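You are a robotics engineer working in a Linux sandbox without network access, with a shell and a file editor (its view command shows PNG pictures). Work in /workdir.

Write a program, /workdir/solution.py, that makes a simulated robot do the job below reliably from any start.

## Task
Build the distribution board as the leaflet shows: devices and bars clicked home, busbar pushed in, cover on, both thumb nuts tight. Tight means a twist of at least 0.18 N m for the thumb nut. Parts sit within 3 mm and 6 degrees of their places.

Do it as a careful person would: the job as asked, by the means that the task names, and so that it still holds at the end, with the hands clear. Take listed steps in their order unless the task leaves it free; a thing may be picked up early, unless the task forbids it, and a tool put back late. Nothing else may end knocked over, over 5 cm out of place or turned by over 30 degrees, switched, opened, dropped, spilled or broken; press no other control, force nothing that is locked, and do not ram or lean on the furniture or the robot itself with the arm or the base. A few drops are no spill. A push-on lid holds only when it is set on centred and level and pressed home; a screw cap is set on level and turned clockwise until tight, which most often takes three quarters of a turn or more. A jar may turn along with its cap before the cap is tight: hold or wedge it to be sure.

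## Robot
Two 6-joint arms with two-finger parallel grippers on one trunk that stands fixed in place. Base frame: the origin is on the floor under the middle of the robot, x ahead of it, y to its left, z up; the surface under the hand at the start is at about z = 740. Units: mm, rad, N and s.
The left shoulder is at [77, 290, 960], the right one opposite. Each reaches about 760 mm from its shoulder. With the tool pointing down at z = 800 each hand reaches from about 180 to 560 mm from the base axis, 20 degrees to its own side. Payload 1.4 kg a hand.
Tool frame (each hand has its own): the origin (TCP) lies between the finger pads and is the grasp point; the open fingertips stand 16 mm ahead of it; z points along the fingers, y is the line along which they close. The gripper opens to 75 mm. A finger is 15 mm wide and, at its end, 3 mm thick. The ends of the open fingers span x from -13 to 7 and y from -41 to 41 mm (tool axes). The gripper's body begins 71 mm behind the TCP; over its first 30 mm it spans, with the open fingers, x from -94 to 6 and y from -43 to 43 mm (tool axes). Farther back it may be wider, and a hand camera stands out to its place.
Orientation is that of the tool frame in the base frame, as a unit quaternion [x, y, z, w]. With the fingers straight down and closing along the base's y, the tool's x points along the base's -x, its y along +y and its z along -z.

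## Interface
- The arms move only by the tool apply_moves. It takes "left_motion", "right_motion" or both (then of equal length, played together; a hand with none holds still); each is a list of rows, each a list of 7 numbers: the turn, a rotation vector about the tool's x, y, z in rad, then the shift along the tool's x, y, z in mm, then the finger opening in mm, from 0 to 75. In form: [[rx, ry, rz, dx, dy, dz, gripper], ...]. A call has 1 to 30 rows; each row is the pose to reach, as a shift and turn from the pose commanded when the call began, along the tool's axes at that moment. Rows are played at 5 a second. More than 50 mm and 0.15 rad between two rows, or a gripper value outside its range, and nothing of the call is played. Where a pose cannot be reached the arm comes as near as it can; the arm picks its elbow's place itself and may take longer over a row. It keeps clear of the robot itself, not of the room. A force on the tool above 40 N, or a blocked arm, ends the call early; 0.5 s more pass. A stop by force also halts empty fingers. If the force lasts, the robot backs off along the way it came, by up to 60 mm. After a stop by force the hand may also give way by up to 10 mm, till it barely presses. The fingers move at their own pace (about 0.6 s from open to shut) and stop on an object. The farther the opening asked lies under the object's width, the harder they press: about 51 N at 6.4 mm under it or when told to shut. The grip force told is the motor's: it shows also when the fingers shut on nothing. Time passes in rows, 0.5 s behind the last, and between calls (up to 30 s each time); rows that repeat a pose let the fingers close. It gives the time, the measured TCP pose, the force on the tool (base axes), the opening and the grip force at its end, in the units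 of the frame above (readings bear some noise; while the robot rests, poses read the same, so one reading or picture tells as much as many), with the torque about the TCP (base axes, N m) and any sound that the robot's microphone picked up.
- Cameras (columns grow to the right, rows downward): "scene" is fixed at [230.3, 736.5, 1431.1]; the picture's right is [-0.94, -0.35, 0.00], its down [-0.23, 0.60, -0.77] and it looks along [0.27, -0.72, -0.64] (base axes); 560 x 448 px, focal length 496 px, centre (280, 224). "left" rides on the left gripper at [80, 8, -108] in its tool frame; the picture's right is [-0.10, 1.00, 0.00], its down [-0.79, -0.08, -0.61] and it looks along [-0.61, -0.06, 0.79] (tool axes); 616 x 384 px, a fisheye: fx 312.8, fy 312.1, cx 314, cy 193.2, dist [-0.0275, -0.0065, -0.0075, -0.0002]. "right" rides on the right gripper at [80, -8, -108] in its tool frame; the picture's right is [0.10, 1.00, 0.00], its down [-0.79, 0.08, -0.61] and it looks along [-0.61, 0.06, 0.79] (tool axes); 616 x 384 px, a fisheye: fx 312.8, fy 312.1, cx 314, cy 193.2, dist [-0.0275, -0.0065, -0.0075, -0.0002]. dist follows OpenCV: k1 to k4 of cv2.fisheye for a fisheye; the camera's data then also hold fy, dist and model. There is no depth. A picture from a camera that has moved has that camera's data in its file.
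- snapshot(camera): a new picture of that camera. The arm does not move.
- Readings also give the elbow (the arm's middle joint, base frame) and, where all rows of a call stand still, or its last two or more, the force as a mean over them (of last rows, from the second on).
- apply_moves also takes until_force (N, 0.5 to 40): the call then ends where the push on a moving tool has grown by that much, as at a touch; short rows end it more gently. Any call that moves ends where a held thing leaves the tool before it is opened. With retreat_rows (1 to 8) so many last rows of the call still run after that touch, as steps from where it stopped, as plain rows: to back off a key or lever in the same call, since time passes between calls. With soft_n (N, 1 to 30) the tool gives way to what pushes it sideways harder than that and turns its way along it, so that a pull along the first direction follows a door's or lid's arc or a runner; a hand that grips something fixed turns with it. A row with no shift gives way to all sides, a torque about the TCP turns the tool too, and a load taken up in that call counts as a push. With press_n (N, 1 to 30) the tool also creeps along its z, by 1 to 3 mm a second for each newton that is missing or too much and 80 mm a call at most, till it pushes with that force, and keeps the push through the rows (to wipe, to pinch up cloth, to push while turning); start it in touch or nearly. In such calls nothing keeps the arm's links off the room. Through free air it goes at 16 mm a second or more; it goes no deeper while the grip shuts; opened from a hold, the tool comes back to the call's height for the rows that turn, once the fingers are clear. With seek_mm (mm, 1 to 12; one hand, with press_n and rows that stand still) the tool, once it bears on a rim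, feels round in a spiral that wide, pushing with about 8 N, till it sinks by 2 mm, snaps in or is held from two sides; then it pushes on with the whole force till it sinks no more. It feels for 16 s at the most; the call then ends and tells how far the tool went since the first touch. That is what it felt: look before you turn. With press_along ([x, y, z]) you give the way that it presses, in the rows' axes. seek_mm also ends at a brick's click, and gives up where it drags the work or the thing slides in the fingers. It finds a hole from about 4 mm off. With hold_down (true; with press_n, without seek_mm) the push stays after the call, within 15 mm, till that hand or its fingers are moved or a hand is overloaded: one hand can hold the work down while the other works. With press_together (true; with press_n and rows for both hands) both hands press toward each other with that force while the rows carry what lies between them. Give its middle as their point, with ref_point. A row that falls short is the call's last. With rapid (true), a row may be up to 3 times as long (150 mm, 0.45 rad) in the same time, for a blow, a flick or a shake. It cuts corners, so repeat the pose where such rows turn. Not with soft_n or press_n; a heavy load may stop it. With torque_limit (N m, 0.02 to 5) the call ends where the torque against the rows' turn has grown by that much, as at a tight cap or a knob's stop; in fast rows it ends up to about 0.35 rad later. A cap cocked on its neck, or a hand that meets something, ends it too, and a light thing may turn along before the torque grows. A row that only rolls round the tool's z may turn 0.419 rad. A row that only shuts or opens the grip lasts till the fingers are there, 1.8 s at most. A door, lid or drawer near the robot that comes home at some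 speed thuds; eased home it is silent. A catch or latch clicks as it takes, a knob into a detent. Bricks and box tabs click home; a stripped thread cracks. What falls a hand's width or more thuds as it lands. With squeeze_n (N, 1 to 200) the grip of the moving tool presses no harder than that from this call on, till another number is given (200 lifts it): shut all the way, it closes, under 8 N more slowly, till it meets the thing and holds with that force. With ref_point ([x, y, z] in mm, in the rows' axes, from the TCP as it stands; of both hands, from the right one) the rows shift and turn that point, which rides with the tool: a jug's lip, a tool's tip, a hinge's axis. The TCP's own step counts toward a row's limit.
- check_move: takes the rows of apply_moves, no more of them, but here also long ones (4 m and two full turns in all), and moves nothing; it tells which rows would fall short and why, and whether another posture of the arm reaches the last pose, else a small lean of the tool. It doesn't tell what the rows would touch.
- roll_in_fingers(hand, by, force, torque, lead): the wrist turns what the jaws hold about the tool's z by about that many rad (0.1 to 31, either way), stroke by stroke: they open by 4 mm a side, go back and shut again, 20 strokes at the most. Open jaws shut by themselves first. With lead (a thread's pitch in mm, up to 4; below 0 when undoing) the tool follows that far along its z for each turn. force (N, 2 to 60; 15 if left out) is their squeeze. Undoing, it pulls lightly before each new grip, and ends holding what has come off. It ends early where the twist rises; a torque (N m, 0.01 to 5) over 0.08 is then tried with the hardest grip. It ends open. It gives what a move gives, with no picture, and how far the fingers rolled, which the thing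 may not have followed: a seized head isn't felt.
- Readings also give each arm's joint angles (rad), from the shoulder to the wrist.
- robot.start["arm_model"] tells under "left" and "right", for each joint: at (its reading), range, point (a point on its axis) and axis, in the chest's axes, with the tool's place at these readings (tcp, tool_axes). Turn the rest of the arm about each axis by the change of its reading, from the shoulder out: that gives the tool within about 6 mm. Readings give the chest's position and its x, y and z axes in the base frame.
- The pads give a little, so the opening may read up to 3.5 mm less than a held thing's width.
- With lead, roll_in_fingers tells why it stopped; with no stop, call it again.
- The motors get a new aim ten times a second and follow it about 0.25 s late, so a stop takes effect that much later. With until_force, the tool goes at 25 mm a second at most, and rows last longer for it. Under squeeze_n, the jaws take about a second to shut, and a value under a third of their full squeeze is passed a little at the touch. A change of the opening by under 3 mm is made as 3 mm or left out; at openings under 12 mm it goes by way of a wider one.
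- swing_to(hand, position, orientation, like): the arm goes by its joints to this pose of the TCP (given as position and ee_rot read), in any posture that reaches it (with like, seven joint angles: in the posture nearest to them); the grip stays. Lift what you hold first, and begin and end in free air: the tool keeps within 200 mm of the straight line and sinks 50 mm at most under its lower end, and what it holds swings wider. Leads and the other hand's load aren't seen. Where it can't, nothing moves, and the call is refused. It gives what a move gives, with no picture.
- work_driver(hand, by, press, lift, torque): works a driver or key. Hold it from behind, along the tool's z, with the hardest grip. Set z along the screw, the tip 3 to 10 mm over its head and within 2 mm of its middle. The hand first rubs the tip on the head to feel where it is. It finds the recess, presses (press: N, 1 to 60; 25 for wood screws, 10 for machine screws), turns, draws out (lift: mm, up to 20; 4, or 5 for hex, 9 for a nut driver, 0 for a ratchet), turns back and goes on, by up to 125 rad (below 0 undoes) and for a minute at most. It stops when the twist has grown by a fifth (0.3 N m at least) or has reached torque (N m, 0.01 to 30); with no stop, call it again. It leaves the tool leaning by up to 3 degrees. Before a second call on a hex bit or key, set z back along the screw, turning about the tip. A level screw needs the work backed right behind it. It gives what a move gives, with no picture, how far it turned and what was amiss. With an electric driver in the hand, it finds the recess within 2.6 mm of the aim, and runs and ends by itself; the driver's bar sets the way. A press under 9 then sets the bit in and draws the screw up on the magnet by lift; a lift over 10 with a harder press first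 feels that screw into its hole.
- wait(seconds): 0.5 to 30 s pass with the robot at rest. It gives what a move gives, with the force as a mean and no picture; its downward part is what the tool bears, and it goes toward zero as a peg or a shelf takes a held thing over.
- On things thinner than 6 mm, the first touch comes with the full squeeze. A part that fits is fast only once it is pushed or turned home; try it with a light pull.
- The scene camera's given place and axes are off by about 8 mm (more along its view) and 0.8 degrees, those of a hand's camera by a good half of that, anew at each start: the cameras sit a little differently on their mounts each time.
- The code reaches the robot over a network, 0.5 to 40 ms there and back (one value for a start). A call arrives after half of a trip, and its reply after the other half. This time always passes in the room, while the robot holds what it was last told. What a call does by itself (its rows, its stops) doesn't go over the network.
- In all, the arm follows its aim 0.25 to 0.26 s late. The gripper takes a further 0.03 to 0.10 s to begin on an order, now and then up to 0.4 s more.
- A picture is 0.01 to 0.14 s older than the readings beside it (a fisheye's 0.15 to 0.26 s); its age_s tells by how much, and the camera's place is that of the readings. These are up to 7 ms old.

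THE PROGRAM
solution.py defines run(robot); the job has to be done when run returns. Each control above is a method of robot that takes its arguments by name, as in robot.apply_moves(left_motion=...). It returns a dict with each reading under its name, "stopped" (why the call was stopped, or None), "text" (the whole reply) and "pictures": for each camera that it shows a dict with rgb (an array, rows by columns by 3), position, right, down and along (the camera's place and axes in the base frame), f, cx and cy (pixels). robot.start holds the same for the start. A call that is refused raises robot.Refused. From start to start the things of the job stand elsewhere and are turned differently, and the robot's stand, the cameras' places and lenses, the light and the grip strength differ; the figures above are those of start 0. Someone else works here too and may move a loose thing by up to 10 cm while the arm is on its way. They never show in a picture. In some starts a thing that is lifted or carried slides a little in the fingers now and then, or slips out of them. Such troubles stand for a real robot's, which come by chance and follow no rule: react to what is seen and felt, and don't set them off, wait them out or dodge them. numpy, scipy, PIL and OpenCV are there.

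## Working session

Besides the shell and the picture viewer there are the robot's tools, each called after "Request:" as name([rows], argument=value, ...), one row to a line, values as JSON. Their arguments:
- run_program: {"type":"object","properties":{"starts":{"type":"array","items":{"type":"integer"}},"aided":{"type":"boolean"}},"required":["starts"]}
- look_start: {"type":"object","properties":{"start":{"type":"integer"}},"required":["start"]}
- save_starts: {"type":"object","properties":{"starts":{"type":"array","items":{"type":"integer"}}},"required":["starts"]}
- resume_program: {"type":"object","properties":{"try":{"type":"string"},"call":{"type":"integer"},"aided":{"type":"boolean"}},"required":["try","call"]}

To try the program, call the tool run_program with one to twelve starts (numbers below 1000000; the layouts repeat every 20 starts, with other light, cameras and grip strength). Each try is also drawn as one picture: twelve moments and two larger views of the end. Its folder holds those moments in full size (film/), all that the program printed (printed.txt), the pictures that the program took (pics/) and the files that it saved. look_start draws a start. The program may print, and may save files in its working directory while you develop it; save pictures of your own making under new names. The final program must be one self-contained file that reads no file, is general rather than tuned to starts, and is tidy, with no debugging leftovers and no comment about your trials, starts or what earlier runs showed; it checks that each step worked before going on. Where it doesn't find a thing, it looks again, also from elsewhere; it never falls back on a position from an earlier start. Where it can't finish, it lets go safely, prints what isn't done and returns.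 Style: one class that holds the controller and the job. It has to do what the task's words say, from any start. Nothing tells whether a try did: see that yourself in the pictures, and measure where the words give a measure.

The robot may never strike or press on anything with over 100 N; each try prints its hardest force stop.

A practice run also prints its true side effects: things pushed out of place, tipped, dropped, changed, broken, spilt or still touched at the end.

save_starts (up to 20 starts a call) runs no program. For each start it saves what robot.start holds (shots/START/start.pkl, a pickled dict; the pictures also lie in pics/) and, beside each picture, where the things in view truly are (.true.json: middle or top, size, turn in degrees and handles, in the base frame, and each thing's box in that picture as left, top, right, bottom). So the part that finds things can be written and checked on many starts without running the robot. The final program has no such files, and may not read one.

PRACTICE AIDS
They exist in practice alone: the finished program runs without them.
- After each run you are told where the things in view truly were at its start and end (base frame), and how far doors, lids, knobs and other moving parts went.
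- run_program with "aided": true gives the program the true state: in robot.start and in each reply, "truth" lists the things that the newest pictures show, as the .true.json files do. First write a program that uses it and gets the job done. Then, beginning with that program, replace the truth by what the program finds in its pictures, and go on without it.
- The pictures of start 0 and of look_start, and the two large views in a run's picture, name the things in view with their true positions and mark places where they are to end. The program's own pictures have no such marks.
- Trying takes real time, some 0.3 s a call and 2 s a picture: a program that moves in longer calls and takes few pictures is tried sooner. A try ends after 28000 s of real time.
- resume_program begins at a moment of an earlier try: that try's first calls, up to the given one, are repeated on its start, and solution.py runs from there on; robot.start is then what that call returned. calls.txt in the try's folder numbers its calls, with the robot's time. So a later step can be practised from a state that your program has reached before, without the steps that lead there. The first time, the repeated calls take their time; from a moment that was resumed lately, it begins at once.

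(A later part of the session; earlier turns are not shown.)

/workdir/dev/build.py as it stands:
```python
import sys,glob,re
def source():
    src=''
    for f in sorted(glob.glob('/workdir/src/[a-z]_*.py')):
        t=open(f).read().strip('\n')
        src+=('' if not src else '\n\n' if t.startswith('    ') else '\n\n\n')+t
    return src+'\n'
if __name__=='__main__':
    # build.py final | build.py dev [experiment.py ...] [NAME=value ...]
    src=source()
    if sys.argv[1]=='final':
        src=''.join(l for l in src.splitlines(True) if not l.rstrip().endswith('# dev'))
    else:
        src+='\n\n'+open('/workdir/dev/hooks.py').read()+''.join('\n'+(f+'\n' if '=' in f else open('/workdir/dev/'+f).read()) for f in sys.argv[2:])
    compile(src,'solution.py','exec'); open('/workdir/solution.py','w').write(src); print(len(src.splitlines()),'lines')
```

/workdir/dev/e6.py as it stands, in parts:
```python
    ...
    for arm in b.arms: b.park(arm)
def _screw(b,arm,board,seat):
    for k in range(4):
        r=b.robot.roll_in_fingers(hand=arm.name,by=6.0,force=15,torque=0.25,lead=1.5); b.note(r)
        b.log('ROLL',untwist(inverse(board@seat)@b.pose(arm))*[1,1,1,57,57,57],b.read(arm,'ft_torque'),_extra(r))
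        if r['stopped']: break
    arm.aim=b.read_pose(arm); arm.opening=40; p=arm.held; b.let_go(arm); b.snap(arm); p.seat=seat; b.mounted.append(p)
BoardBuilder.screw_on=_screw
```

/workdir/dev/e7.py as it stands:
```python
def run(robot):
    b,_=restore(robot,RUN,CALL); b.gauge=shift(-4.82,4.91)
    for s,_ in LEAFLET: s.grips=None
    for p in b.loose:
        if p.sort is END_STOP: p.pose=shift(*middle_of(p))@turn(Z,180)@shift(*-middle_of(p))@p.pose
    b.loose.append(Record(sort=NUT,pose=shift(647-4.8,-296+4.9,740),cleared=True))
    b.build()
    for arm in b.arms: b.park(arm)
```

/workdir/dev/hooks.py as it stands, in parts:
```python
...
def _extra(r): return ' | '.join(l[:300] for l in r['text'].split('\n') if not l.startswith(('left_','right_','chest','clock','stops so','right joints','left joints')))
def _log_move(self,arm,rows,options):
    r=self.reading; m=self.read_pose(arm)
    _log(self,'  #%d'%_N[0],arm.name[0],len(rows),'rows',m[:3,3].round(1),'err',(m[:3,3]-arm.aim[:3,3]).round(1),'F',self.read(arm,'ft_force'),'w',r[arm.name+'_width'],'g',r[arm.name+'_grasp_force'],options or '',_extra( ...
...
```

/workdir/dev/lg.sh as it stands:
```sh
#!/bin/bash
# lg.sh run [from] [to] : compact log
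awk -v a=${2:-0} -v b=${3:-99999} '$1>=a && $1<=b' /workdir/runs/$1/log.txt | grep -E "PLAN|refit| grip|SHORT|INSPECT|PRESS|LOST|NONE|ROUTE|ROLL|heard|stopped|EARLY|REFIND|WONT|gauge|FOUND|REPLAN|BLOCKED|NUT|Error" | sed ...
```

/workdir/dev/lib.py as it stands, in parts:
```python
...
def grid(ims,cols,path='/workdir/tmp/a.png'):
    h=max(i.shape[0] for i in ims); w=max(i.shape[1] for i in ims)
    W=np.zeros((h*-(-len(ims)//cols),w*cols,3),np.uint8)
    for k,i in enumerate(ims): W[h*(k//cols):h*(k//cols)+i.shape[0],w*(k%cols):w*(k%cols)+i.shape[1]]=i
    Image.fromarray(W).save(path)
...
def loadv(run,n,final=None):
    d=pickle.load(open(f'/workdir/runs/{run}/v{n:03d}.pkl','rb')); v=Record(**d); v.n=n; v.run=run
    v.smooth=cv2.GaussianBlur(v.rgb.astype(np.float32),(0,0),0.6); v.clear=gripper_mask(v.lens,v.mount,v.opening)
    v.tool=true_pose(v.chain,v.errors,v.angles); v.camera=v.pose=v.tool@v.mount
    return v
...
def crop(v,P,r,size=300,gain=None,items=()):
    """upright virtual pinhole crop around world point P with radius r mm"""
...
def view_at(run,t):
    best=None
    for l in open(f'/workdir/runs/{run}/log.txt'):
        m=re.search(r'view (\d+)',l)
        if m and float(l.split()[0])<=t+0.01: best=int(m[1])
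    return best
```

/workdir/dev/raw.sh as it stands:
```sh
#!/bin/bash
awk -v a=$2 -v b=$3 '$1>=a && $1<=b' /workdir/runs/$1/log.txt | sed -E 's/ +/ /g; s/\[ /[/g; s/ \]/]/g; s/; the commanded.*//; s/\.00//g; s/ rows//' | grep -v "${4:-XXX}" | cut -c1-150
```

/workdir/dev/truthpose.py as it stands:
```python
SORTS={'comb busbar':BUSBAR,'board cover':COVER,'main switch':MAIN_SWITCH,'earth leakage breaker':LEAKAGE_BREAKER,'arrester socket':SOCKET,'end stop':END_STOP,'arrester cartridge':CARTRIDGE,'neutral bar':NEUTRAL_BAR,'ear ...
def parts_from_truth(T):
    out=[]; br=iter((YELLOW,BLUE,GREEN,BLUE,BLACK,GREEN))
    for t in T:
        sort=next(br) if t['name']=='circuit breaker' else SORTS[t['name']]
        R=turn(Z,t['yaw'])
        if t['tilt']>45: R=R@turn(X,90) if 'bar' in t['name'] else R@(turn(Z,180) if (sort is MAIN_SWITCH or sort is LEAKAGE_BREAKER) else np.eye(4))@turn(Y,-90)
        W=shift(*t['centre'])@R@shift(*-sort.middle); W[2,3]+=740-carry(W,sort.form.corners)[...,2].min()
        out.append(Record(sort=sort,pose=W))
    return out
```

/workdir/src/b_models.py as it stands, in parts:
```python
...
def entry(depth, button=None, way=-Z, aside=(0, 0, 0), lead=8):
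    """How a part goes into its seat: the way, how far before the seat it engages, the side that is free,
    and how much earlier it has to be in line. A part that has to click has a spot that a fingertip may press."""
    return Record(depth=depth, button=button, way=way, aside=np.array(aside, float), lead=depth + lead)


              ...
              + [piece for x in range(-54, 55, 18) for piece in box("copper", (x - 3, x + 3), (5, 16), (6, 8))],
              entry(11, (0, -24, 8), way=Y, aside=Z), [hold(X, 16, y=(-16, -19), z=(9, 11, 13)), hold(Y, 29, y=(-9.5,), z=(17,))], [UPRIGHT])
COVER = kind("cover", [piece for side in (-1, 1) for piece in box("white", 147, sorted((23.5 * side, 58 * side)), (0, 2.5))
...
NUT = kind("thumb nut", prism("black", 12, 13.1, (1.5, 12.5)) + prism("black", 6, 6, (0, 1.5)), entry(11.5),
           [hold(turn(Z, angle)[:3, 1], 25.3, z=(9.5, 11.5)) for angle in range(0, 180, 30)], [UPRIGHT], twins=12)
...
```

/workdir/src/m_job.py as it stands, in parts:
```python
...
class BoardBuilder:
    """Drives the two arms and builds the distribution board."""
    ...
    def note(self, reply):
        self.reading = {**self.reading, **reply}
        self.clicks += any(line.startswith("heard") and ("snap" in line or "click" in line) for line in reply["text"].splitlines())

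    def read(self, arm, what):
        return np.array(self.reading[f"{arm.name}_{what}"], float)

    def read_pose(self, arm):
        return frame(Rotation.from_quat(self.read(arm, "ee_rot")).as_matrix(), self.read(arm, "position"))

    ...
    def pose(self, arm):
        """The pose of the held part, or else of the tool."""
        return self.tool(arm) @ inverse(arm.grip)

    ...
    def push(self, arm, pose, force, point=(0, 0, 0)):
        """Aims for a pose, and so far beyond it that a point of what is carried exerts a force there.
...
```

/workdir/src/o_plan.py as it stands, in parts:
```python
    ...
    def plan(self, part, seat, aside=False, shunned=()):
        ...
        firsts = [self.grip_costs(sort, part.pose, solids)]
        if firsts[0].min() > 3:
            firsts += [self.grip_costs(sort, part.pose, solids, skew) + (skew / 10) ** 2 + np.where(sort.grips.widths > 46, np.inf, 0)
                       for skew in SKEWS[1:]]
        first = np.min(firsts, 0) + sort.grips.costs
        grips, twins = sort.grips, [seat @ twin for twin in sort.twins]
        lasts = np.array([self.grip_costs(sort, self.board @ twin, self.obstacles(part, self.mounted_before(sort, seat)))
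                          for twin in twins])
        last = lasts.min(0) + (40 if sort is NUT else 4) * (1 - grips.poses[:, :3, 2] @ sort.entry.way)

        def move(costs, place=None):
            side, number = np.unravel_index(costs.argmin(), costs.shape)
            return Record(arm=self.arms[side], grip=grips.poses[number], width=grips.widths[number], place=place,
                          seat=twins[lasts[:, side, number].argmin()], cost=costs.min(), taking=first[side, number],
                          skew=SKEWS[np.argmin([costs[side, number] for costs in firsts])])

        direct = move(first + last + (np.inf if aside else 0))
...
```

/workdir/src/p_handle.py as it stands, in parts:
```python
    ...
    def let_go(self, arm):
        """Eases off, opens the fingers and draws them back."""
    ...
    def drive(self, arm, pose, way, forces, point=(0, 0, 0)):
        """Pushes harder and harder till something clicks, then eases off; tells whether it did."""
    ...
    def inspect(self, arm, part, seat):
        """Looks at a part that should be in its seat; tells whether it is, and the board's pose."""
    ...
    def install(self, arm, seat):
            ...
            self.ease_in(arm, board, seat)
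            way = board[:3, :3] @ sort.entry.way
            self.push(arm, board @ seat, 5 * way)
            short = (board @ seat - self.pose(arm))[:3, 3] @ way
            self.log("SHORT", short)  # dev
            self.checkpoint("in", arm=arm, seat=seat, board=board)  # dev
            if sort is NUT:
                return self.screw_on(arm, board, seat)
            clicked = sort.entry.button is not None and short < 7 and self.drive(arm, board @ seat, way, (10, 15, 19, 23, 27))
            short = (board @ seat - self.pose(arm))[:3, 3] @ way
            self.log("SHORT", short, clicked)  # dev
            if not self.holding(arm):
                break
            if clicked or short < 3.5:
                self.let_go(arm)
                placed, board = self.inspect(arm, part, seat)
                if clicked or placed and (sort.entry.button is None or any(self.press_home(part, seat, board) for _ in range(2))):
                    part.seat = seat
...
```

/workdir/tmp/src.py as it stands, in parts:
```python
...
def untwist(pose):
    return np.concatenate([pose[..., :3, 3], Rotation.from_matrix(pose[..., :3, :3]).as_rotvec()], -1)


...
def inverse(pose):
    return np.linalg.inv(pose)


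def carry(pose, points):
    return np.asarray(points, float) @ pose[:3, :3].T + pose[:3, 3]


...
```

```bash
cd /workdir && python dev/build.py dev truthpose.py SURVEY_ONLY=False e6.py "RUN='016_start0'" CALL=691 e7.py
```

```text
1614 lines
```

Request:
resume_program(try="016_start0", call=691, aided=true)

```text
start 0: the program ran to its end; ended at 2022 s after 1177 calls; force stops 0; side effects: none; picture: runs/017_start0/film.png
truly, at the start (base frame, mm): comb busbar middle [634.0, -9.0, 747.0], turned -99.0 degrees; board cover middle [593.0, -426.0, 751.0], turned 4.0 degrees; main switch middle [457.0, 382.0, 758.0], turned 11.0 degrees; earth leakage breaker middle [328.0, -39.0, 758.0], turned 179.0 degrees; circuit breaker middle [635.0, 300.0, 777.0], turned -114.0 degrees; circuit breaker middle [533.0, 124.0, 777.0], turned -89.0 degrees; circuit breaker middle [350.0, 192.0, 777.0], turned -97.0 degrees; circuit breaker middle [389.0, 286.0, 777.0], turned -90.0 degrees; circuit breaker middle [349.0, 122.0, 777.0], turned -84.0 degrees; circuit breaker middle [495.0, 176.0, 777.0], turned -61.0 degrees; arrester socket middle [341.0, -409.0, 749.0], turned 178.0 degrees; end stop middle [242.0, -192.0, 745.0], turned -166.0 degrees; arrester cartridge middle [332.0, -146.0, 747.0], turned -19.0 degrees; neutral bar middle [546.0, -283.0, 747.0], turned -140.0 degrees; earth bar middle [624.0, 142.0, 747.0], turned 73.0 degrees; thumb nut middle [386.0, -252.0, 746.0], turned -71.0 degrees
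truly, at the end (base frame, mm): comb busbar middle [277.0, -94.0, 747.0], turned 160.0 degrees; board cover middle [593.0, -426.0, 751.0], turned 4.0 degrees; main switch middle [495.0, 6.0, 788.0], turned -90.0 degrees; earth leakage breaker middle [495.0, -30.0, 788.0], turned -90.0 degrees; circuit breaker middle [495.0, -57.0, 788.0], turned -90.0 degrees; circuit breaker middle [495.0, -75.0, 788.0], turned -90.0 degrees; circuit breaker middle [495.0, -93.0, 788.0], turned -90.0 degrees; circuit breaker middle [495.0, -111.0, 788.0], turned -90.0 degrees; circuit breaker middle [495.0, -129.0, 788.0], turned -90.0 degrees; circuit breaker middle [495.0, -147.0, 788.0], turned -90.0 degrees; arrester socket middle [495.0, -165.0, 782.0], turned -90.0 degrees; end stop middle [495.0, -179.0, 768.0], turned -90.0 degrees; arrester cartridge middle [495.0, -165.0, 813.0], turned -91.0 degrees; neutral bar middle [559.0, -25.0, 759.0], turned 90.0 degrees; earth bar middle [559.0, -135.0, 759.0], turned 90.0 degrees; thumb nut middle [386.0, -252.0, 746.0], turned -71.0 degrees
```

```bash
cd /workdir; dev/lg.sh 017_start0 | cut -c1-140 | head -70; grep PLAN runs/017_start0/log.txt | tail -3
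```

```text
774.6 PLAN end stop right 14.56 w 29 lean 5 5 skew 0 at [238. -189. 745.] [277.05 -283.26 744.9]
783.9 refit end stop 0.46 110.50 [1.35 -3.91 -0.49] 0.34
796.0 grip 0.44 70 [0.12 -0.08 -0.48 0.01 -0.69 -0.16]
801.0 PLAN end stop right 5.78 w 52 lean 35 55 skew 0 at [282. -300. 745.] seat
806.2 refit end stop 0.56 98.50 [-1.38 -0.31 0.2] 0.13
820.3 grip 0.57 61 [-1.01 -0.04 -1.43 0.14 1.66 -0.04]
828.9 SHORT -0.40
830.8 #738 r 2 err [31.9 20.4 54.5] F [-0.3 -0.7 15.9] heard: snap
831.9 SHORT -0.16 True
835.8 INSPECT end stop 0.60 68 [1.18 -0.17 -0.9 0.04 0.18 0.18]
835.8 PLAN arrester cartridge right 11.92 w 34 lean 0 0 skew 0 at [328. -142. 746.] [277.2 15.86 746.3]
843.9 refit arrester cartridge 0.77 89 [1.63 -4.1 -0.26] 0.15
857.1 grip 0.67 75.50 [0.32 -0.04 -0.54 0.07 0.43 -0.11]
862.6 PLAN arrester cartridge right 4.47 w 34 lean 45 45 skew 0 at [279. -1. 746.] seat
866.9 refit arrester cartridge 0.81 100.50 [0.02 -0.62 0.49] 0.54
881.0 grip 0.70 68 [-0.24 0.03 -0.02 0.02 0.55 -0.01]
889.8 SHORT 4.47
890.9 #791 r 2 err [14.9 15.2 53.5] F [-0.6 -1.7 13.5] heard: snap
891.8 SHORT 0.82 True
895.6 INSPECT arrester cartridge 0.71 79.50 [0.64 -0.39 1.61 -0.38 0.87 -0.51]
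895.6 PLAN busbar left 3.06 w 16 lean 45 45 skew 0 at [518. 501. 747.] seat
903.0 refit busbar 0.75 198.50 [3.03 -0.92 -1.36] 1.67
914.5 grip 0.55 161 [0.28 0.07 1.51 0.17 -0.3 -0.48]
922.5 SHORT -3.37
928.3 SHORT -2.27 False
932.6 INSPECT busbar 0.56 154.50 [-0.12 0.54 -0.36 -0.26 0.18 -0.49]
932.6 PRESS 5.03 ('right', array([0.82, 0. , -0.57]))
951.9 PRESS 5.03 ('right', array([0.82, 0. , -0.57]))
963.4 PLAN busbar left 1.96 w 16 lean 54.74 55 skew 0 at [446. -92. 775.] seat
972.4 refit busbar 0.71 160 [-1.9 0.11 1.62] 0.74
982.5 grip 0.53 127.50 [-0.82 0.04 0.44 -0.02 0.69 -0.27]
991.9 SHORT -1.45
998.2 SHORT -0.54 False
1002.1 INSPECT busbar 0.72 153 [0.23 0.06 0.05 -0.74 0.05 -0.06]
1002.1 PRESS 4.99 ('right', array([0.82, 0. , -0.57]))
1021.2 PRESS 4.99 ('right', array([0.82, 0. , -0.57]))
1032.6 PLAN busbar left 1.93 w 16 lean 54.26 55 skew 0 at [445. -92. 775.] seat
1041.7 refit busbar 0.72 160 [-0.56 -0.02 1.21] 0.40
1052.3 grip 0.50 127.50 [-2.03 0.04 2.28 -0.33 0.53 -0.15]
1060.0 SHORT -0.32
1066.4 SHORT 0.55 False
1070.3 INSPECT busbar 0.74 155 [1.07 0.3 0.03 -0.78 0.11 0.3]
1070.3 PRESS 4.97 ('right', array([0.82, 0. , -0.57]))
1091.7 PRESS 4.97 ('right', array([0.82, 0. , -0.57]))
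1104.2 PLAN busbar left 1.92 w 16 lean 54.22 55 skew 0 at [446. -93. 775.] seat
1113.3 refit busbar 0.74 158 [-0.32 0.02 1.26] 0.55
1122.3 grip 0.53 128 [-3.62 0.04 3.17 -0.32 1.08 -0.4]
1130.4 SHORT 0.31
1136.7 SHORT 1.57 False
1140.6 INSPECT busbar 0.76 154 [1.13 0.51 -0.04 -0.4 0.07 -0.08]
1140.6 PRESS 4.99 ('right', array([0.82, 0. , -0.57]))
1162.7 PRESS 4.99 ('right', array([0.82, 0. , -0.57]))
1174.8 PLAN busbar left 1.94 w 16 lean 54.59 55 skew 0 at [446. -93. 775.] seat
1184.1 refit busbar 0.73 160 [-0.24 0.06 1.14] 0.26
1193.8 grip 0.50 126.50 [-3.85 -0.07 5.92 0.71 -0.18 0.4]
1202.2 SHORT 1.15
1208.7 SHORT 1.91 False
1212.5 INSPECT busbar 0.73 150.50 [2.02 0.14 0.57 -0.16 -0.03 -0.19]
1212.5 PRESS 4.86 ('right', array([0.82, 0. , -0.57]))
1232.0 PRESS 4.86 ('right', array([0.82, 0. , -0.57]))
1245.6 PLAN busbar left 1.95 w 16 lean 54.84 55 skew 0 at [445. -94. 776.] seat
1254.8 refit busbar 0.75 160 [-0.15 0.21 0.85] 0.61
1263.8 grip 0.57 127.50 [-2.68 0. 3.63 -0.11 0.86 -0.25]
1271.1 SHORT 0.56
1277.6 SHORT 1.55 False
1281.5 INSPECT busbar 0.75 152 [2.21 0.38 0.03 -0.42 0.11 0.16]
1281.5 PRESS 4.98 ('right', array([0.82, 0. , -0.57]))
1300.4 PRESS 4.98 ('right', array([0.82, 0. , -0.57]))
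1311.7 PLAN busbar left 1.94 w 16 lean 54.57 55 skew 0 at [446. -94. 775.] seat
1320.7 refit busbar 0.74 162 [-0.52 0.05 0.99] 0.25
1924.8 PLAN busbar left 1.96 w 16 lean 54.98 55.00 skew 0 at [445. -94. 775.] seat real 1755 cpu 75
2013.6 PLAN busbar left 4.31 w 16 lean 25.00 25.00 skew 0 at [279. -79. 747.] seat real 1858 cpu 79
2016.2 REPLAN 0.43 1.75
```

```bash
cd /workdir && dev/raw.sh 017_start0 914 952 "XX" | cut -c1-120 | head -70; cat > tmp/t.py <<'E'
exec(open('/workdir/dev/lib.py').read())
r='017_start0'; ims=[]
for t in (914.5,932.6,940,972.4):
    v=loadv(r,view_at(r,t)); ims.append(crop(v,carry(v.board,(12.5,-45,28)),85,620))
grid(ims,2)
E
python tmp/t.py
```

```text
914.5 #809 l 1 [398.1 -105.4 811.7] err [-1.6 -1.2 1.4] F [-0.3 0.3 0.1] w 15 g 50.60 
914.5 #810 view 11 left
914.5 grip 0.55 161 [0.28 0.07 1.51 0.17 -0.3 -0.48]
914.5 local board 0.48 1020 [-0.54 -0.05 1.42 0.11 -0.23 -0.06]
915.8 #811 l 1 [404. -103. 801.] err [-1.5 0.3 -0.3] F [-0.5 0.2 -0.6] w 15 g 51.50 
915.8 servo [-1.62 0.35 -0.38] [-0.22 0.29 -0.16]
916.5 #812 l 1 [405.1 -103.6 801.1] err [-1.5 -0.1 -0.5] F [-0.3 0.9 0.] w 15 g 51.10 
916.5 servo [-0.51 -0.25 -0.29] [-0.22 0.29 -0.16]
917.2 #813 l 1 [407.3 -105. 798.7] err [-1.6 -1.7 1.6] F [0.9 0.1 -0.7] w 15 g 50.80 
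917.2 servo [-0.09 -1.8 2.1] [0.31 -0.41 0.03]
918.0 #814 l 1 [409.1 -102.7 796.9] err [-0.6 -0.5 1.2] F [0.3 -0.6 -1.] w 15 g 51.80 
918.0 servo [0.93 0.54 0.24] [0.04 -0.28 -0.03]
918.7 #815 l 1 [410. -102.7 796.4] err [-1.3 -0.1 0.9] F [-0.8 0.1 -0.6] w 15 g 50.50 
918.7 servo [-0.31 0.6 -0.21] [0.19 -0.02 -0.06]
919.4 #816 l 1 [411.9 -103.3 796.7] err [-1.8 -0.2 1.] F [-0.7 -0.4 0.1] w 15 g 51.10 
919.4 servo [-0.72 -0.05 -0.01] [-0.07 -0.14 -0.09]
920.1 #817 l 1 [415.7 -104.5 796.2] err [-0.7 -1.4 0.5] F [-0.6 2. 0.5] w 15 g 51 
920.1 servo [0.84 -1.06 -0.55] [-0.18 -0.03 0.21]
920.9 #818 l 1 [416.7 -103.8 796.3] err [-1.3 -1.6 0.3] F [-0.2 -0.2 1.] w 14.80 g 51 
920.9 servo [-0.33 -0.33 -0.42] [-0.07 0.08 0.25]
921.6 #819 l 1 [420.4 -102.3 796.7] err [-2. -0.4 0.6] F [0. 0.6 0.7] w 14.80 g 51 
921.6 servo [-0.84 1.14 0.3] [0.03 0.21 0.17]
922.5 #820 l 2 [427.6 -101.4 800.1] err [-24.9 -0.4 -14.4] F [-6.3 1. -0.3] w 14.80 g 51.20 
922.5 SHORT -3.37
922.5 CHECKPOINT in 820
923.6 #821 l 2 [429.7 -100.4 801.2] err [-47.5 -3.3 -33.2] F [-11.7 -1.3 1.8] w 14.80 g 51 
923.6 PUSH 10 [-3.13 5.49 5.11 1.14 0.67 0.45]
924.6 #822 l 2 [431.3 -99. 801.9] err [-69.3 -8.1 -53.5] F [-13.3 -2.4 1.7] w 14.80 g 50.80 
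924.6 PUSH 15 [-4.49 7.16 5.88 1.4 0.29 0.77]
925.6 #823 l 2 [432.4 -98.1 802.1] err [-85.6 -13.9 -70.7] F [-17.5 -1.4 -0.1] w 14.80 g 50.70 
925.6 PUSH 19 [-5.58 8.24 6.11 1.4 0.56 1.01]
926.4 #824 l 1 [433.4 -97. 802.4] err [-95.9 -18.3 -82.6] F [-22.8 0.2 -0.4] w 14.80 g 50.60 
926.4 PUSH 23 [-6.73 9.28 6.46 1.55 0.62 1.16]
928.3 #825 l 7 [426.7 -102.5 798.1] err [-10.3 -0.3 -5.1] F [-1.3 0.3 -0.9] w 14.80 g 51.20 
928.3 SHORT -2.27 False
929.0 #826 l 1 [425.2 -102.7 797.7] err [-2.4 -0.6 -0.1] F [-0.5 0.8 -0.5] w 14.80 g 50.70 
930.5 #827 l 2 [425.6 -102.9 797.3] err [-2. -0.8 -0.5] F [0.2 -0.3 -0.7] w 25.80 g 0.20 
931.9 #828 l 4 [395.7 -102.8 826.3] err [1.1 -1. -2.2] F [-0.1 -0.4 0.1] w 25.80 g 0 
932.6 #829 l 1 [395.7 -102.9 826.2] err [1.1 -1.1 -2.3] F [-0.2 -1.2 0.3] w 25.80 g 0 
932.6 #830 view 12 left
932.6 local board 0.50 995.50 [1.32 -1.19 1.86 0.32 -0.15 -0.17]
932.6 INSPECT busbar 0.56 154.50 [-0.12 0.54 -0.36 -0.26 0.18 -0.49]
932.6 PRESS 5.03 ('right', array([0.82, 0. , -0.57]))
937.7 #831 l 18 [257.7 475.7 977.3] err [0.9 0.2 -0.5] F [1.4 -0.1 0.4] w 25.80 g 0 
941.5 #832 r 16 [395.6 -92.1 789.4] err [2. 1. 0.7] F [0.2 -1.8 1.] w 0 g 38.90 
942.2 #833 r 1 [395.7 -92.4 789.4] err [2.1 0.7 0.7] F [-0.5 0.2 -0.5] w 0 g 39.50 
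942.2 #834 view 13 right
942.2 local board 0.54 673 [-0.19 -0.9 -0.06 0.02 0.01 0.05]
943.8 #835 r 2 [410.6 -91.6 781.5] err [-0.8 0.5 -0.1] F [0.2 0.2 1.5] w 0 g 39.60 
943.8 servo [-0.77 0.46 -0.09] [0.21 0.09 0.21]
944.5 #836 r 1 [415.2 -92.5 779.3] err [-1.7 -0.1 -2.4] F [-0.1 0.4 -0.5] w 0 g 39.70 
944.5 servo [-1.12 -0.4 -2.33] [-0.55 -0.18 -0.3]
945.2 #837 r 1 [416.2 -92.3 779.3] err [-14.1 -4. -14.6] F [-5.6 -0.9 0.7] w 0 g 39.70 
945.2 PUSH 6 [0.19 1.98 1.23 -0.44 -0.06 -0.26]
946.1 #838 r 2 [417.3 -92.5 779.7] err [-29.3 -8.2 -29.3] F [-12.5 0.1 1.6] w 0 g 39.30 
946.1 PUSH 14 [0.4 1.03 1.89 -0.34 -0.02 -0.01]
946.9 #839 r 1 [418.1 -93.1 779.8] err [-40.4 -10.8 -41.2] F [-17.1 0.6 2.4] w 0 g 39.10 
946.9 PUSH 20 [1. 0.49 2.48 -0.27 -0.02 0.17]
947.6 #840 r 1 [418.5 -93.1 780.2] err [-47.7 -11.8 -49.2] F [-21.1 -1.1 2.2] w 0 g 38.90 
947.6 PUSH 24 [0.99 -0.06 2.57 -0.27 -0.02 0.17]
948.3 #841 r 1 [419. -93.3 780.3] err [-54.7 -12.5 -57.7] F [-24. -0.3 3.5] w 0 g 39.10 
948.3 PUSH 28 [1.19 -0.44 2.92 -0.27 0.06 0.31]
949.1 #842 r 1 [419.3 -93.3 779.9] err [-61.8 -12.7 -66.9] F [-29.3 -2. 5.8] w 0 g 38.80 
949.1 PUSH 32 [1.19 -0.28 3.38 -0.09 0.24 0.31]
950.7 #843 r 5 [415.7 -93.5 778.2] err [-6.2 -2.7 -8.6] F [-2.6 -0.2 -1.7] w 0 g 39.70 
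951.9 #844 r 3 [395.9 -94. 787.2] err [1. -0.9 -3.2] F [-0.4 1.4 -0.5] w 0 g 38.80 
951.9 PRESS 5.03 ('right', array([0.82, 0. , -0.57]))
```

View /workdir/tmp/a.png

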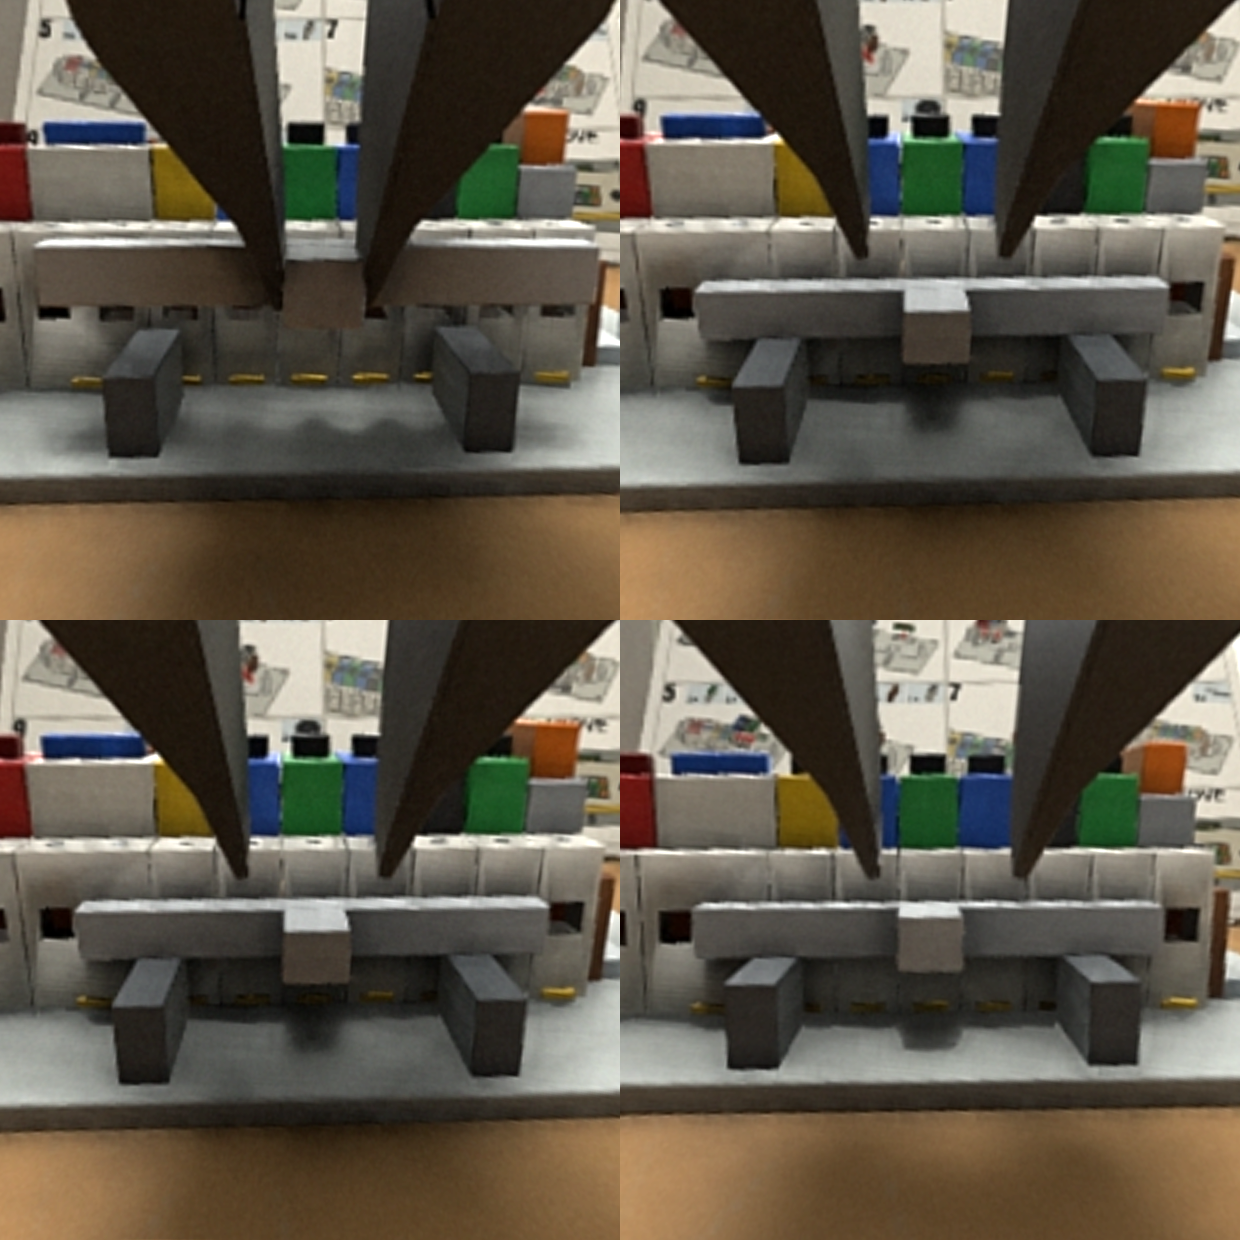

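```bash
cd /workdir && python - <<'E'
def sub(f,a,b,n=1):
    s=open(f).read(); assert s.count(a)>=1,(f,a); open(f,'w').write(s.replace(a,b,n))
sub('src/b_models.py','entry(11, (0, -24, 8), way=Y, aside=Z)','entry(11, way=Y, aside=Z)')
sub('src/p_handle.py','''            clicked = sort.entry.button is not None and short < 7 and self.drive(arm, board @ seat, way, (10, 15, 19, 23, 27))
''','''            forces = (9,) if sort.entry.button is None else (10, 15, 19, 23, 27)
            clicked = short < 7 and self.drive(arm, board @ seat, way, forces)
''')
sub('src/o_plan.py','(40 if sort is NUT','(400 if sort is NUT')
sub('dev/hooks.py','''def _log_move(self,arm,rows,options):
''','''LIMIT=2400
def _log_move(self,arm,rows,options):
    if self.reading['clock']>LIMIT: raise RuntimeError('time limit')
''')
s=open('dev/e6.py').read(); a=s.index('def _screw'); 
s=s[:a]+'''def _screw(b,arm,board,seat):
    b.push(arm,b.pose(arm),0*Z)
    for k in range(6):
        r=b.robot.roll_in_fingers(hand=arm.name,by=6.0,force=15,torque=0.25,lead=1.0); b.note(r)
        b.log('ROLL',untwist(inverse(board@seat)@b.pose(arm))*[1,1,1,57,57,57],b.read(arm,'ft_torque'),_extra(r)); b.log(r['text'] if k==0 else '')
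        if r['stopped']: break
    arm.aim=b.read_pose(arm); arm.opening=40; p=arm.held; b.let_go(arm); b.inspect(arm,p,seat); p.seat=seat; b.mounted.append(p)
BoardBuilder.screw_on=_screw
'''
open('dev/e6.py','w').write(s)
E
python dev/build.py dev truthpose.py SURVEY_ONLY=False e6.py "RUN='016_start0'" CALL=691 LIMIT=1350 e7.py
```

```text
1620 lines
```

Request:
resume_program(try="016_start0", call=691, aided=true)

```text
start 0: the program ran to its end; ended at 1230 s after 344 calls; force stops 0; side effects: none; picture: runs/018_start0/film.png
truly, at the start (base frame, mm): comb busbar middle [634.0, -9.0, 747.0], turned -99.0 degrees; board cover middle [593.0, -426.0, 751.0], turned 4.0 degrees; main switch middle [457.0, 382.0, 758.0], turned 11.0 degrees; earth leakage breaker middle [328.0, -39.0, 758.0], turned 179.0 degrees; circuit breaker middle [635.0, 300.0, 777.0], turned -114.0 degrees; circuit breaker middle [533.0, 124.0, 777.0], turned -89.0 degrees; circuit breaker middle [350.0, 192.0, 777.0], turned -97.0 degrees; circuit breaker middle [389.0, 286.0, 777.0], turned -90.0 degrees; circuit breaker middle [349.0, 122.0, 777.0], turned -84.0 degrees; circuit breaker middle [495.0, 176.0, 777.0], turned -61.0 degrees; arrester socket middle [341.0, -409.0, 749.0], turned 178.0 degrees; end stop middle [242.0, -192.0, 745.0], turned -166.0 degrees; arrester cartridge middle [332.0, -146.0, 747.0], turned -19.0 degrees; neutral bar middle [546.0, -283.0, 747.0], turned -140.0 degrees; earth bar middle [624.0, 142.0, 747.0], turned 73.0 degrees; thumb nut middle [386.0, -252.0, 746.0], turned -71.0 degrees
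truly, at the end (base frame, mm): comb busbar middle [448.0, -94.0, 776.0], turned -90.0 degrees; board cover middle [494.0, -80.0, 809.0], turned -90.0 degrees; main switch middle [495.0, 6.0, 788.0], turned -90.0 degrees; earth leakage breaker middle [495.0, -30.0, 788.0], turned -90.0 degrees; circuit breaker middle [495.0, -57.0, 788.0], turned -90.0 degrees; circuit breaker middle [495.0, -75.0, 788.0], turned -90.0 degrees; circuit breaker middle [495.0, -93.0, 788.0], turned -90.0 degrees; circuit breaker middle [495.0, -111.0, 788.0], turned -90.0 degrees; circuit breaker middle [495.0, -129.0, 788.0], turned -90.0 degrees; circuit breaker middle [495.0, -147.0, 788.0], turned -90.0 degrees; arrester cartridge middle [495.0, -166.0, 813.0], turned -91.0 degrees; thumb nut middle [386.0, -252.0, 746.0], turned -71.0 degrees; thumb nut middle [647.0, -296.0, 746.0], turned -55.0 degrees; folded orange t-shirt middle [-33.0, 639.0, 769.0], turned 1.0 degrees; folded orange t-shirt middle [-36.0, 646.0, 749.0], turned -1.0 degrees
```

```bash
cd /workdir; dev/lg.sh 018_start0 890 | cut -c1-140 | head -50; ls runs/018_start0/film | tail -3
```

```text
890.0 SHORT 0.65 True
893.9 INSPECT arrester cartridge 0.73 80.50 [0.92 -0.21 1.6 -0.09 0.8 -0.36]
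893.9 PLAN busbar left 3.06 w 16 lean 45 45 skew 0 at [518. 501. 747.] seat
901.3 refit busbar 0.79 198.50 [4.19 -2.41 -1.57] 1.91
914.0 grip 0.56 157 [0.86 0.04 1.52 0.14 -0.28 -0.17]
922.1 SHORT -3.01
924.1 SHORT -1.98 False
928.4 INSPECT busbar 0.55 126 [1.17 1.24 -0.31 0.3 0.08 0.13]
928.4 PLAN cover right 19.20 w 46 lean 30 30 skew 0 at [590. -421. 751.] [280. 260. 740.]
937.5 refit cover 0.44 697.50 [2.03 -4.93 2.37] 0.35
937.5 REPLAN inf 8.56
937.5 PLAN cover right 21.30 w 11 lean 30.18 30 skew 0 at [592. -425. 754.] [280. 260. 740.]
942.6 refit cover 0.56 514 [-0.01 -1.66 -0.1] 0.26
952.8 NO ROUTE [18.93 -13.09]
952.8 NO ROUTE [18.93 -13.09]
952.8 NO ROUTE [18.93 -48.93]
962.5 grip 0.32 340.50 [2.35 0.77 -0.99 3.52 -24.67 -1.22]
974.3 PLAN cover left 9.03 w 11 lean 20 20 skew 0 at [281. 263. 751.] seat
977.0 PLAN cover left 10.27 w 11 lean 10 10 skew 0 at [281. 263. 751.] [280. 260. 740.]
978.0 PLAN cover left 10.34 w 11 lean 10 10 skew 0 at [281. 263. 751.] [280. 260. 740.]
980.2 refit cover 0.48 669.50 [-2.35 -0.49 0.62] 2.42
996.0 grip 0.45 513.50 [-1.19 0.13 -7.54 -0.39 8.22 -0.05]
1005.2 PLAN cover right 3.34 w 46 lean 20 20 skew 0 at [279. 262. 751.] seat
1006.1 PLAN cover left 4.37 w 46 lean 20 20 skew 0 at [279. 262. 751.] seat
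1007.9 PLAN cover right 8.34 w 46 lean 20 20 skew 0 at [279. 262. 751.] seat
1009.4 PLAN cover left 9.37 w 46 lean 20 20 skew 0 at [279. 262. 751.] seat
1010.3 PLAN cover left 10.96 w 11 lean 0 0 skew 0 at [279. 262. 751.] [440. 300. 740.]
1012.8 refit cover 0.54 555.50 [4.97 16.09 0.78] 1.43
1012.8 REPLAN 0.20 0.62
1012.8 PLAN cover left 10.95 w 11 lean 0.19 0 skew 0 at [284. 278. 752.] [440. 300. 740.]
1015.1 refit cover 0.54 607 [-0.18 0.15 -0.4] 0.18
1028.9 grip 0.56 543 [-0.5 0.28 0.21 0.89 3.79 -0.03]
1033.6 PLAN cover left 4.12 w 46 lean 20 20 skew 0 at [439. 301. 751.] seat
1037.8 refit cover 0.44 929 [0.66 -0.81 -0.22] 0.51
1043.1 BLOCKED PICK
1044.0 PLAN cover left 8.74 w 11 lean 19.76 20 skew 0 at [440. 300. 751.] seat
1048.3 refit cover 0.51 538 [0.12 2.4 0.06] 0.61
1061.9 grip 0.59 476.50 [-0.35 0.06 -0.23 0.03 -0.39 -0.1]
1066.6 PLAN cover left 4.33 w 46 lean 20 20 skew 0 at [438. 300. 751.] seat
1070.6 refit cover 0.47 922 [-0.57 -0.22 0.8] 0.44
1086.5 grip 0.46 866.50 [-0.34 0.02 -0.09 0.24 0.31 0.22]
1093.4 PLAN cover left 9.14 w 46 lean 20 20 skew 0 at [518. 300. 751.] seat
1095.8 refit cover 0.46 918 [-0.26 -0.16 0.72] 0.41
1110.6 grip 0.45 874.50 [0.67 0.01 -0.8 0.23 0.4 0.25]
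1116.0 PLAN cover left 13.74 w 11 lean 20 20 skew 0 at [517. 299. 751.] seat
1120.2 refit cover 0.52 538 [-0.18 4.12 0.62] 0.24
1131.9 grip 0.52 428 [-0.33 -0.12 -0.95 0.31 -0.26 -0.07]
1145.7 SHORT -0.36
1147.2 SHORT 0.08 False
1151.0 INSPECT cover 0.52 387.50 [-0.9 -1.31 0.36 0.05 -0.04 0.11]
09_1119s.png
10_1180s.png
11_1230s.png
```

```bash
cd /workdir && dev/lg.sh 018_start0 1151.1 | cut -c1-140 | head -24; dev/raw.sh 018_start0 942 1008 "servo" | grep -v "view" | cut -c1-130 | head -60
```

```text
1156.6 PLAN thumb nut right 10.36 w 25.30 lean 0 0 skew 0 at [382. -248. 746.] [280. 0. 740.]
1161.4 PLAN thumb nut right 10.40 w 25.30 lean 0 0 skew 0 at [382. -248. 746.] [280. 0. 740.]
1166.1 PLAN thumb nut right 10.60 w 25.30 lean 0 0 skew 0 at [382. -248. 746.] [280. 0. 740.]
1170.7 PLAN thumb nut right 10.63 w 25.30 lean 0 0 skew 0 at [382. -248. 746.] [280. 0. 740.]
1175.2 PLAN thumb nut right 10.64 w 25.30 lean 0 0 skew 0 at [382. -248. 746.] [280. 0. 740.]
1179.6 PLAN thumb nut right 10.72 w 25.30 lean 0 0 skew 0 at [382. -248. 746.] [280. 0. 740.]
1184.2 PLAN thumb nut right 10.81 w 25.30 lean 5 5 skew 0 at [382. -248. 746.] [280. 0. 740.]
1188.7 PLAN thumb nut right 11.30 w 25.30 lean 30 30 skew 0 at [382. -248. 746.] [280. -80. 740.]
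1193.2 PLAN thumb nut right 11.37 w 25.30 lean 30 30 skew 0 at [382. -248. 746.] [280. 80. 740.]
1197.9 PLAN thumb nut right 11.40 w 25.30 lean 30 30 skew 0 at [382. -248. 746.] [280. 80. 740.]
1202.5 PLAN thumb nut right 11.57 w 25.30 lean 30 30 skew 0 at [382. -248. 746.] [280. -80. 740.]
1206.7 PLAN thumb nut right 11.92 w 25.30 lean 30 30 skew 0 at [382. -248. 746.] [280. -80. 740.]
1211.1 PLAN thumb nut right 12.87 w 25.30 lean 30 30 skew 0 at [382. -248. 746.] [280. 80. 740.]
1215.6 PLAN thumb nut right 12.86 w 25.30 lean 30 30 skew 0 at [382. -248. 746.] [280. 80. 740.]
1220.1 PLAN thumb nut right 12.87 w 25.30 lean 30 30 skew 0 at [382. -248. 746.] [280. 80. 740.]
942.6 #832 r 1 [571.3 -476.6 802.] err [1.7 0.1 2.6] F [-0.5 0. 0.8] w 21.10 g 0 
942.6 refit cover 0.56 514 [-0.01 -1.66 -0.1] 0.26
943.6 #834 r 2 [578.2 -478.1 780.4] err [-2.8 -0.8 0.8] F [-1.2 1.1 0.8] w 21.10 g 0.10 
944.5 #835 r 1 [582.2 -479.9 781.3] err [-0.8 -3.1 2.2] F [2. -1.5 -0.1] w 21.10 g 0.10 
945.2 #836 r 1 [580.7 -475.8 776.6] err [-1.5 -0.8 -1.3] F [1. -0.2 0.7] w 21.10 g 0 
946.0 #837 r 1 [580.4 -476.2 777.5] err [-2. -0.1 -2.6] F [-0.3 -0.1 0.2] w 21.10 g 0 
946.7 #838 r 1 [580.9 -476.8 778.6] err [-1.9 0.1 -3.] F [-0.3 -0.6 0.6] w 21.10 g 0 
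947.6 #839 r 2 [588. -476.9 770.4] err [-1.8 -0.1 0.2] F [-0.9 0.9 2.3] w 21.10 g 0.10 
948.4 #840 r 1 [590.8 -478.1 761.4] err [-3. -1.6 0.2] F [-2.1 1. 0.2] w 21.10 g 0 
949.1 #841 r 1 [593.6 -475.7 761.1] err [-1. -0.2 0.4] F [-1.7 0. 0.] w 21.10 g 0.10 
949.9 #842 r 1 [593.4 -477.3 761.3] err [-0.1 -1.1 0.9] F [1.1 0.2 1.9] w 21.10 g 0.10 
951.0 #843 r 2 [593.2 -476. 761.2] err [-0.3 0.2 0.8] F [1.4 -1. 0.9] w 11.60 g 50.90 
951.9 #844 r 2 [593.2 -476. 761.2] err [-0.3 0.2 0.8] F [0.8 -1.4 0.7] w 11.60 g 51.40 
952.8 #845 r 2 [587.5 -473.4 765.7] err [-6.2 1.7 -12.8] F [0.1 -0.6 -2.] w 11.60 g 50.50 
952.8 NO ROUTE [18.93 -13.09]
952.8 CHECKPOINT step 845
952.8 NO ROUTE [18.93 -13.09]
952.8 NO ROUTE [18.93 -48.93]
958.9 #846 r 24 [301.5 192.3 938.6] err [0.3 -3.6 -3.3] F [1.1 1.2 -1.] w 11.60 g 51 
961.8 #847 r 12 [316.9 235.1 818.5] err [2.7 13.1 36.2] F [0.3 -2. 7.3] w 11.80 g 50.90 
962.5 #848 r 1 [317.1 235.5 818.5] err [2.9 13.2 35.6] F [0.4 -2.5 6.7] w 11.80 g 50.80 
962.5 grip 0.32 340.50 [2.35 0.77 -0.99 3.52 -24.67 -1.22]
966.0 #850 r 13 [313.2 227. 776.5] err [0.5 4.6 6.9] F [0. 0.8 -0.1] w 11.40 g 50.80 
966.8 #851 r 1 [315.1 226.5 773.2] err [2.9 7.5 8.3] F [-0.7 0.9 1.4] w 11.40 g 50.90 
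967.5 #852 r 1 [314.2 226.8 773.8] err [3.7 10.8 11.3] F [0.2 -0.2 0.7] w 11.40 g 50.40 
968.2 #853 r 1 [315. 226.5 774.3] err [5.6 13.7 14.6] F [0.1 1. -0.3] w 11.40 g 51 
969.1 #854 r 1 [315.3 226.1 773.3] err [7.6 16.3 16.7] F [-0.5 -1. 1.] w 11.40 g 51.10 
969.9 #855 r 1 [314.3 226.4 773.5] err [8.1 18.2 18.4] F [0.4 2. 0.4] w 11.40 g 51.40 
970.8 #856 r 2 [313.3 224.9 767.2] err [14.3 34.8 43.1] F [1.5 0.1 3.1] w 11.60 g 50.60 
970.8 down [2.4 1.73 5.02 0.56 -0.7 -0.07]
971.7 #857 r 2 [313.4 226.4 768.8] err [3.5 8.8 9.3] F [-1.6 -2.3 1.3] w 11.60 g 51 
973.0 #858 r 2 [312.9 222.2 765.4] err [3. 4.6 5.9] F [0.6 -1. 0.8] w 21.50 g 0 
974.3 #859 r 4 [283.1 194.3 773.5] err [6. 5. -5.3] F [1.6 0.9 -0.7] w 21.50 g 0 right hand out of reach, approached as far as the
974.3 PLAN cover left 9.03 w 11 lean 20 20 skew 0 at [281. 263. 751.] seat real 202 cpu 16
975.3 #860 r 24 [282.9 193.5 772.6] err [-160.6 464.7 -168.5] F [-0.6 0.3 -0.3] w 21.50 g 0.20 right hand out of reach, approached
977.0 #861 l 9 [318.1 289.1 867.7] err [12.5 80.1 62.1] F [-0.2 0.2 -1.2] w 21.10 g 0 left hand out of reach, approached as far as
977.0 CHECKPOINT step 861
977.0 PLAN cover left 10.27 w 11 lean 10 10 skew 0 at [281. 263. 751.] [280. 260. 740.] real 206 cpu 16
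978.0 #862 l 4 [318.1 289.2 867.7] err [-7.4 59.8 64.9] F [-0.5 -0.8 -0.2] w 21.10 g 0.10 left hand out of reach, approached as fa
978.0 CHECKPOINT step 862
978.0 PLAN cover left 10.34 w 11 lean 10 10 skew 0 at [281. 263. 751.] [280. 260. 740.] real 207 cpu 17
979.5 #863 l 4 [265.9 309.3 802.2] err [1.9 2.1 0.2] F [1.1 0.8 -0.1] w 21.10 g 0.10 
980.2 #864 l 1 [265.4 309. 802.] err [-0.5 -0.3 -0.2] F [0.8 -0.7 0.8] w 21.10 g 0 
980.2 refit cover 0.48 669.50 [-2.35 -0.49 0.62] 2.42
981.8 #866 l 2 [260.1 305.3 779.4] err [-0.6 0.2 -0.5] F [-0.7 -0.2 0.2] w 21.10 g 0.10 
982.7 #867 l 2 [258.9 303.3 766.] err [-0.4 -0.1 -0.3] F [-1.6 0.5 0.6] w 21.10 g 0 
983.4 #868 l 1 [257. 302.4 758.2] err [-1.2 -0.3 -0.2] F [-0.3 -0.1 -1.3] w 21.10 g 0.10 
984.5 #869 l 2 [257.1 302.5 758.] err [-1.1 -0.2 -0.4] F [-0.2 0.7 0.1] w 11.60 g 50.90 
985.4 #870 l 2 [257.1 302.5 758.] err [-1.1 -0.2 -0.4] F [0.4 0.9 1.1] w 11.60 g 51.30 
986.4 #871 l 2 [255.9 303.8 771.3] err [-2. 1. -5.1] F [0.5 0.2 -2.9] w 11.60 g 50.90 
991.7 #872 l 24 [364.2 301.4 982.1] err [11.2 2.6 -3.3] F [-0.1 0.4 -0.5] w 11.60 g 51.10 
995.2 #873 l 15 [305.2 306.7 787.9] err [-0.3 3.9 8.8] F [2.7 -0.1 3.3] w 11.60 g 51.10 
996.0 #874 l 1 [305. 307. 787.2] err [-0.3 2.2 3.7] F [2.3 0.1 3.6] w 11.60 g 52 
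996.0 grip 0.45 513.50 [-1.19 0.13 -7.54 -0.39 8.22 -0.05]
997.7 #876 l 4 [305.2 305. 768.3] err [-2.2 3.1 -3.7] F [-0.7 0.8 0.1] w 11.60 g 51.10 
998.4 #877 l 1 [309.1 303.1 769.8] err [0.3 3.4 -4.8] F [1.9 1.8 1.] w 11.60 g 51.40 
999.1 #878 l 1 [308.9 302.8 770.3] err [1.3 3.9 -5.9] F [1.8 2.5 0.2] w 11.60 g 50.70 
999.9 #879 l 1 [308.8 302.7 771.1] err [2.3 4.4 -6.3] F [0.7 1.5 -1.2] w 11.60 g 51.30 
1000.6 #880 l 1 [309.6 302.5 771.2] err [4.1 4.8 -6.9] F [0.6 2.8 -1.5] w 11.60 g 51.10 
1001.3 #881 l 1 [308.8 302.6 771.1] err [4.9 5.3 -7.6] F [1.2 2.3 -1.] w 11.60 g 50.40 
```

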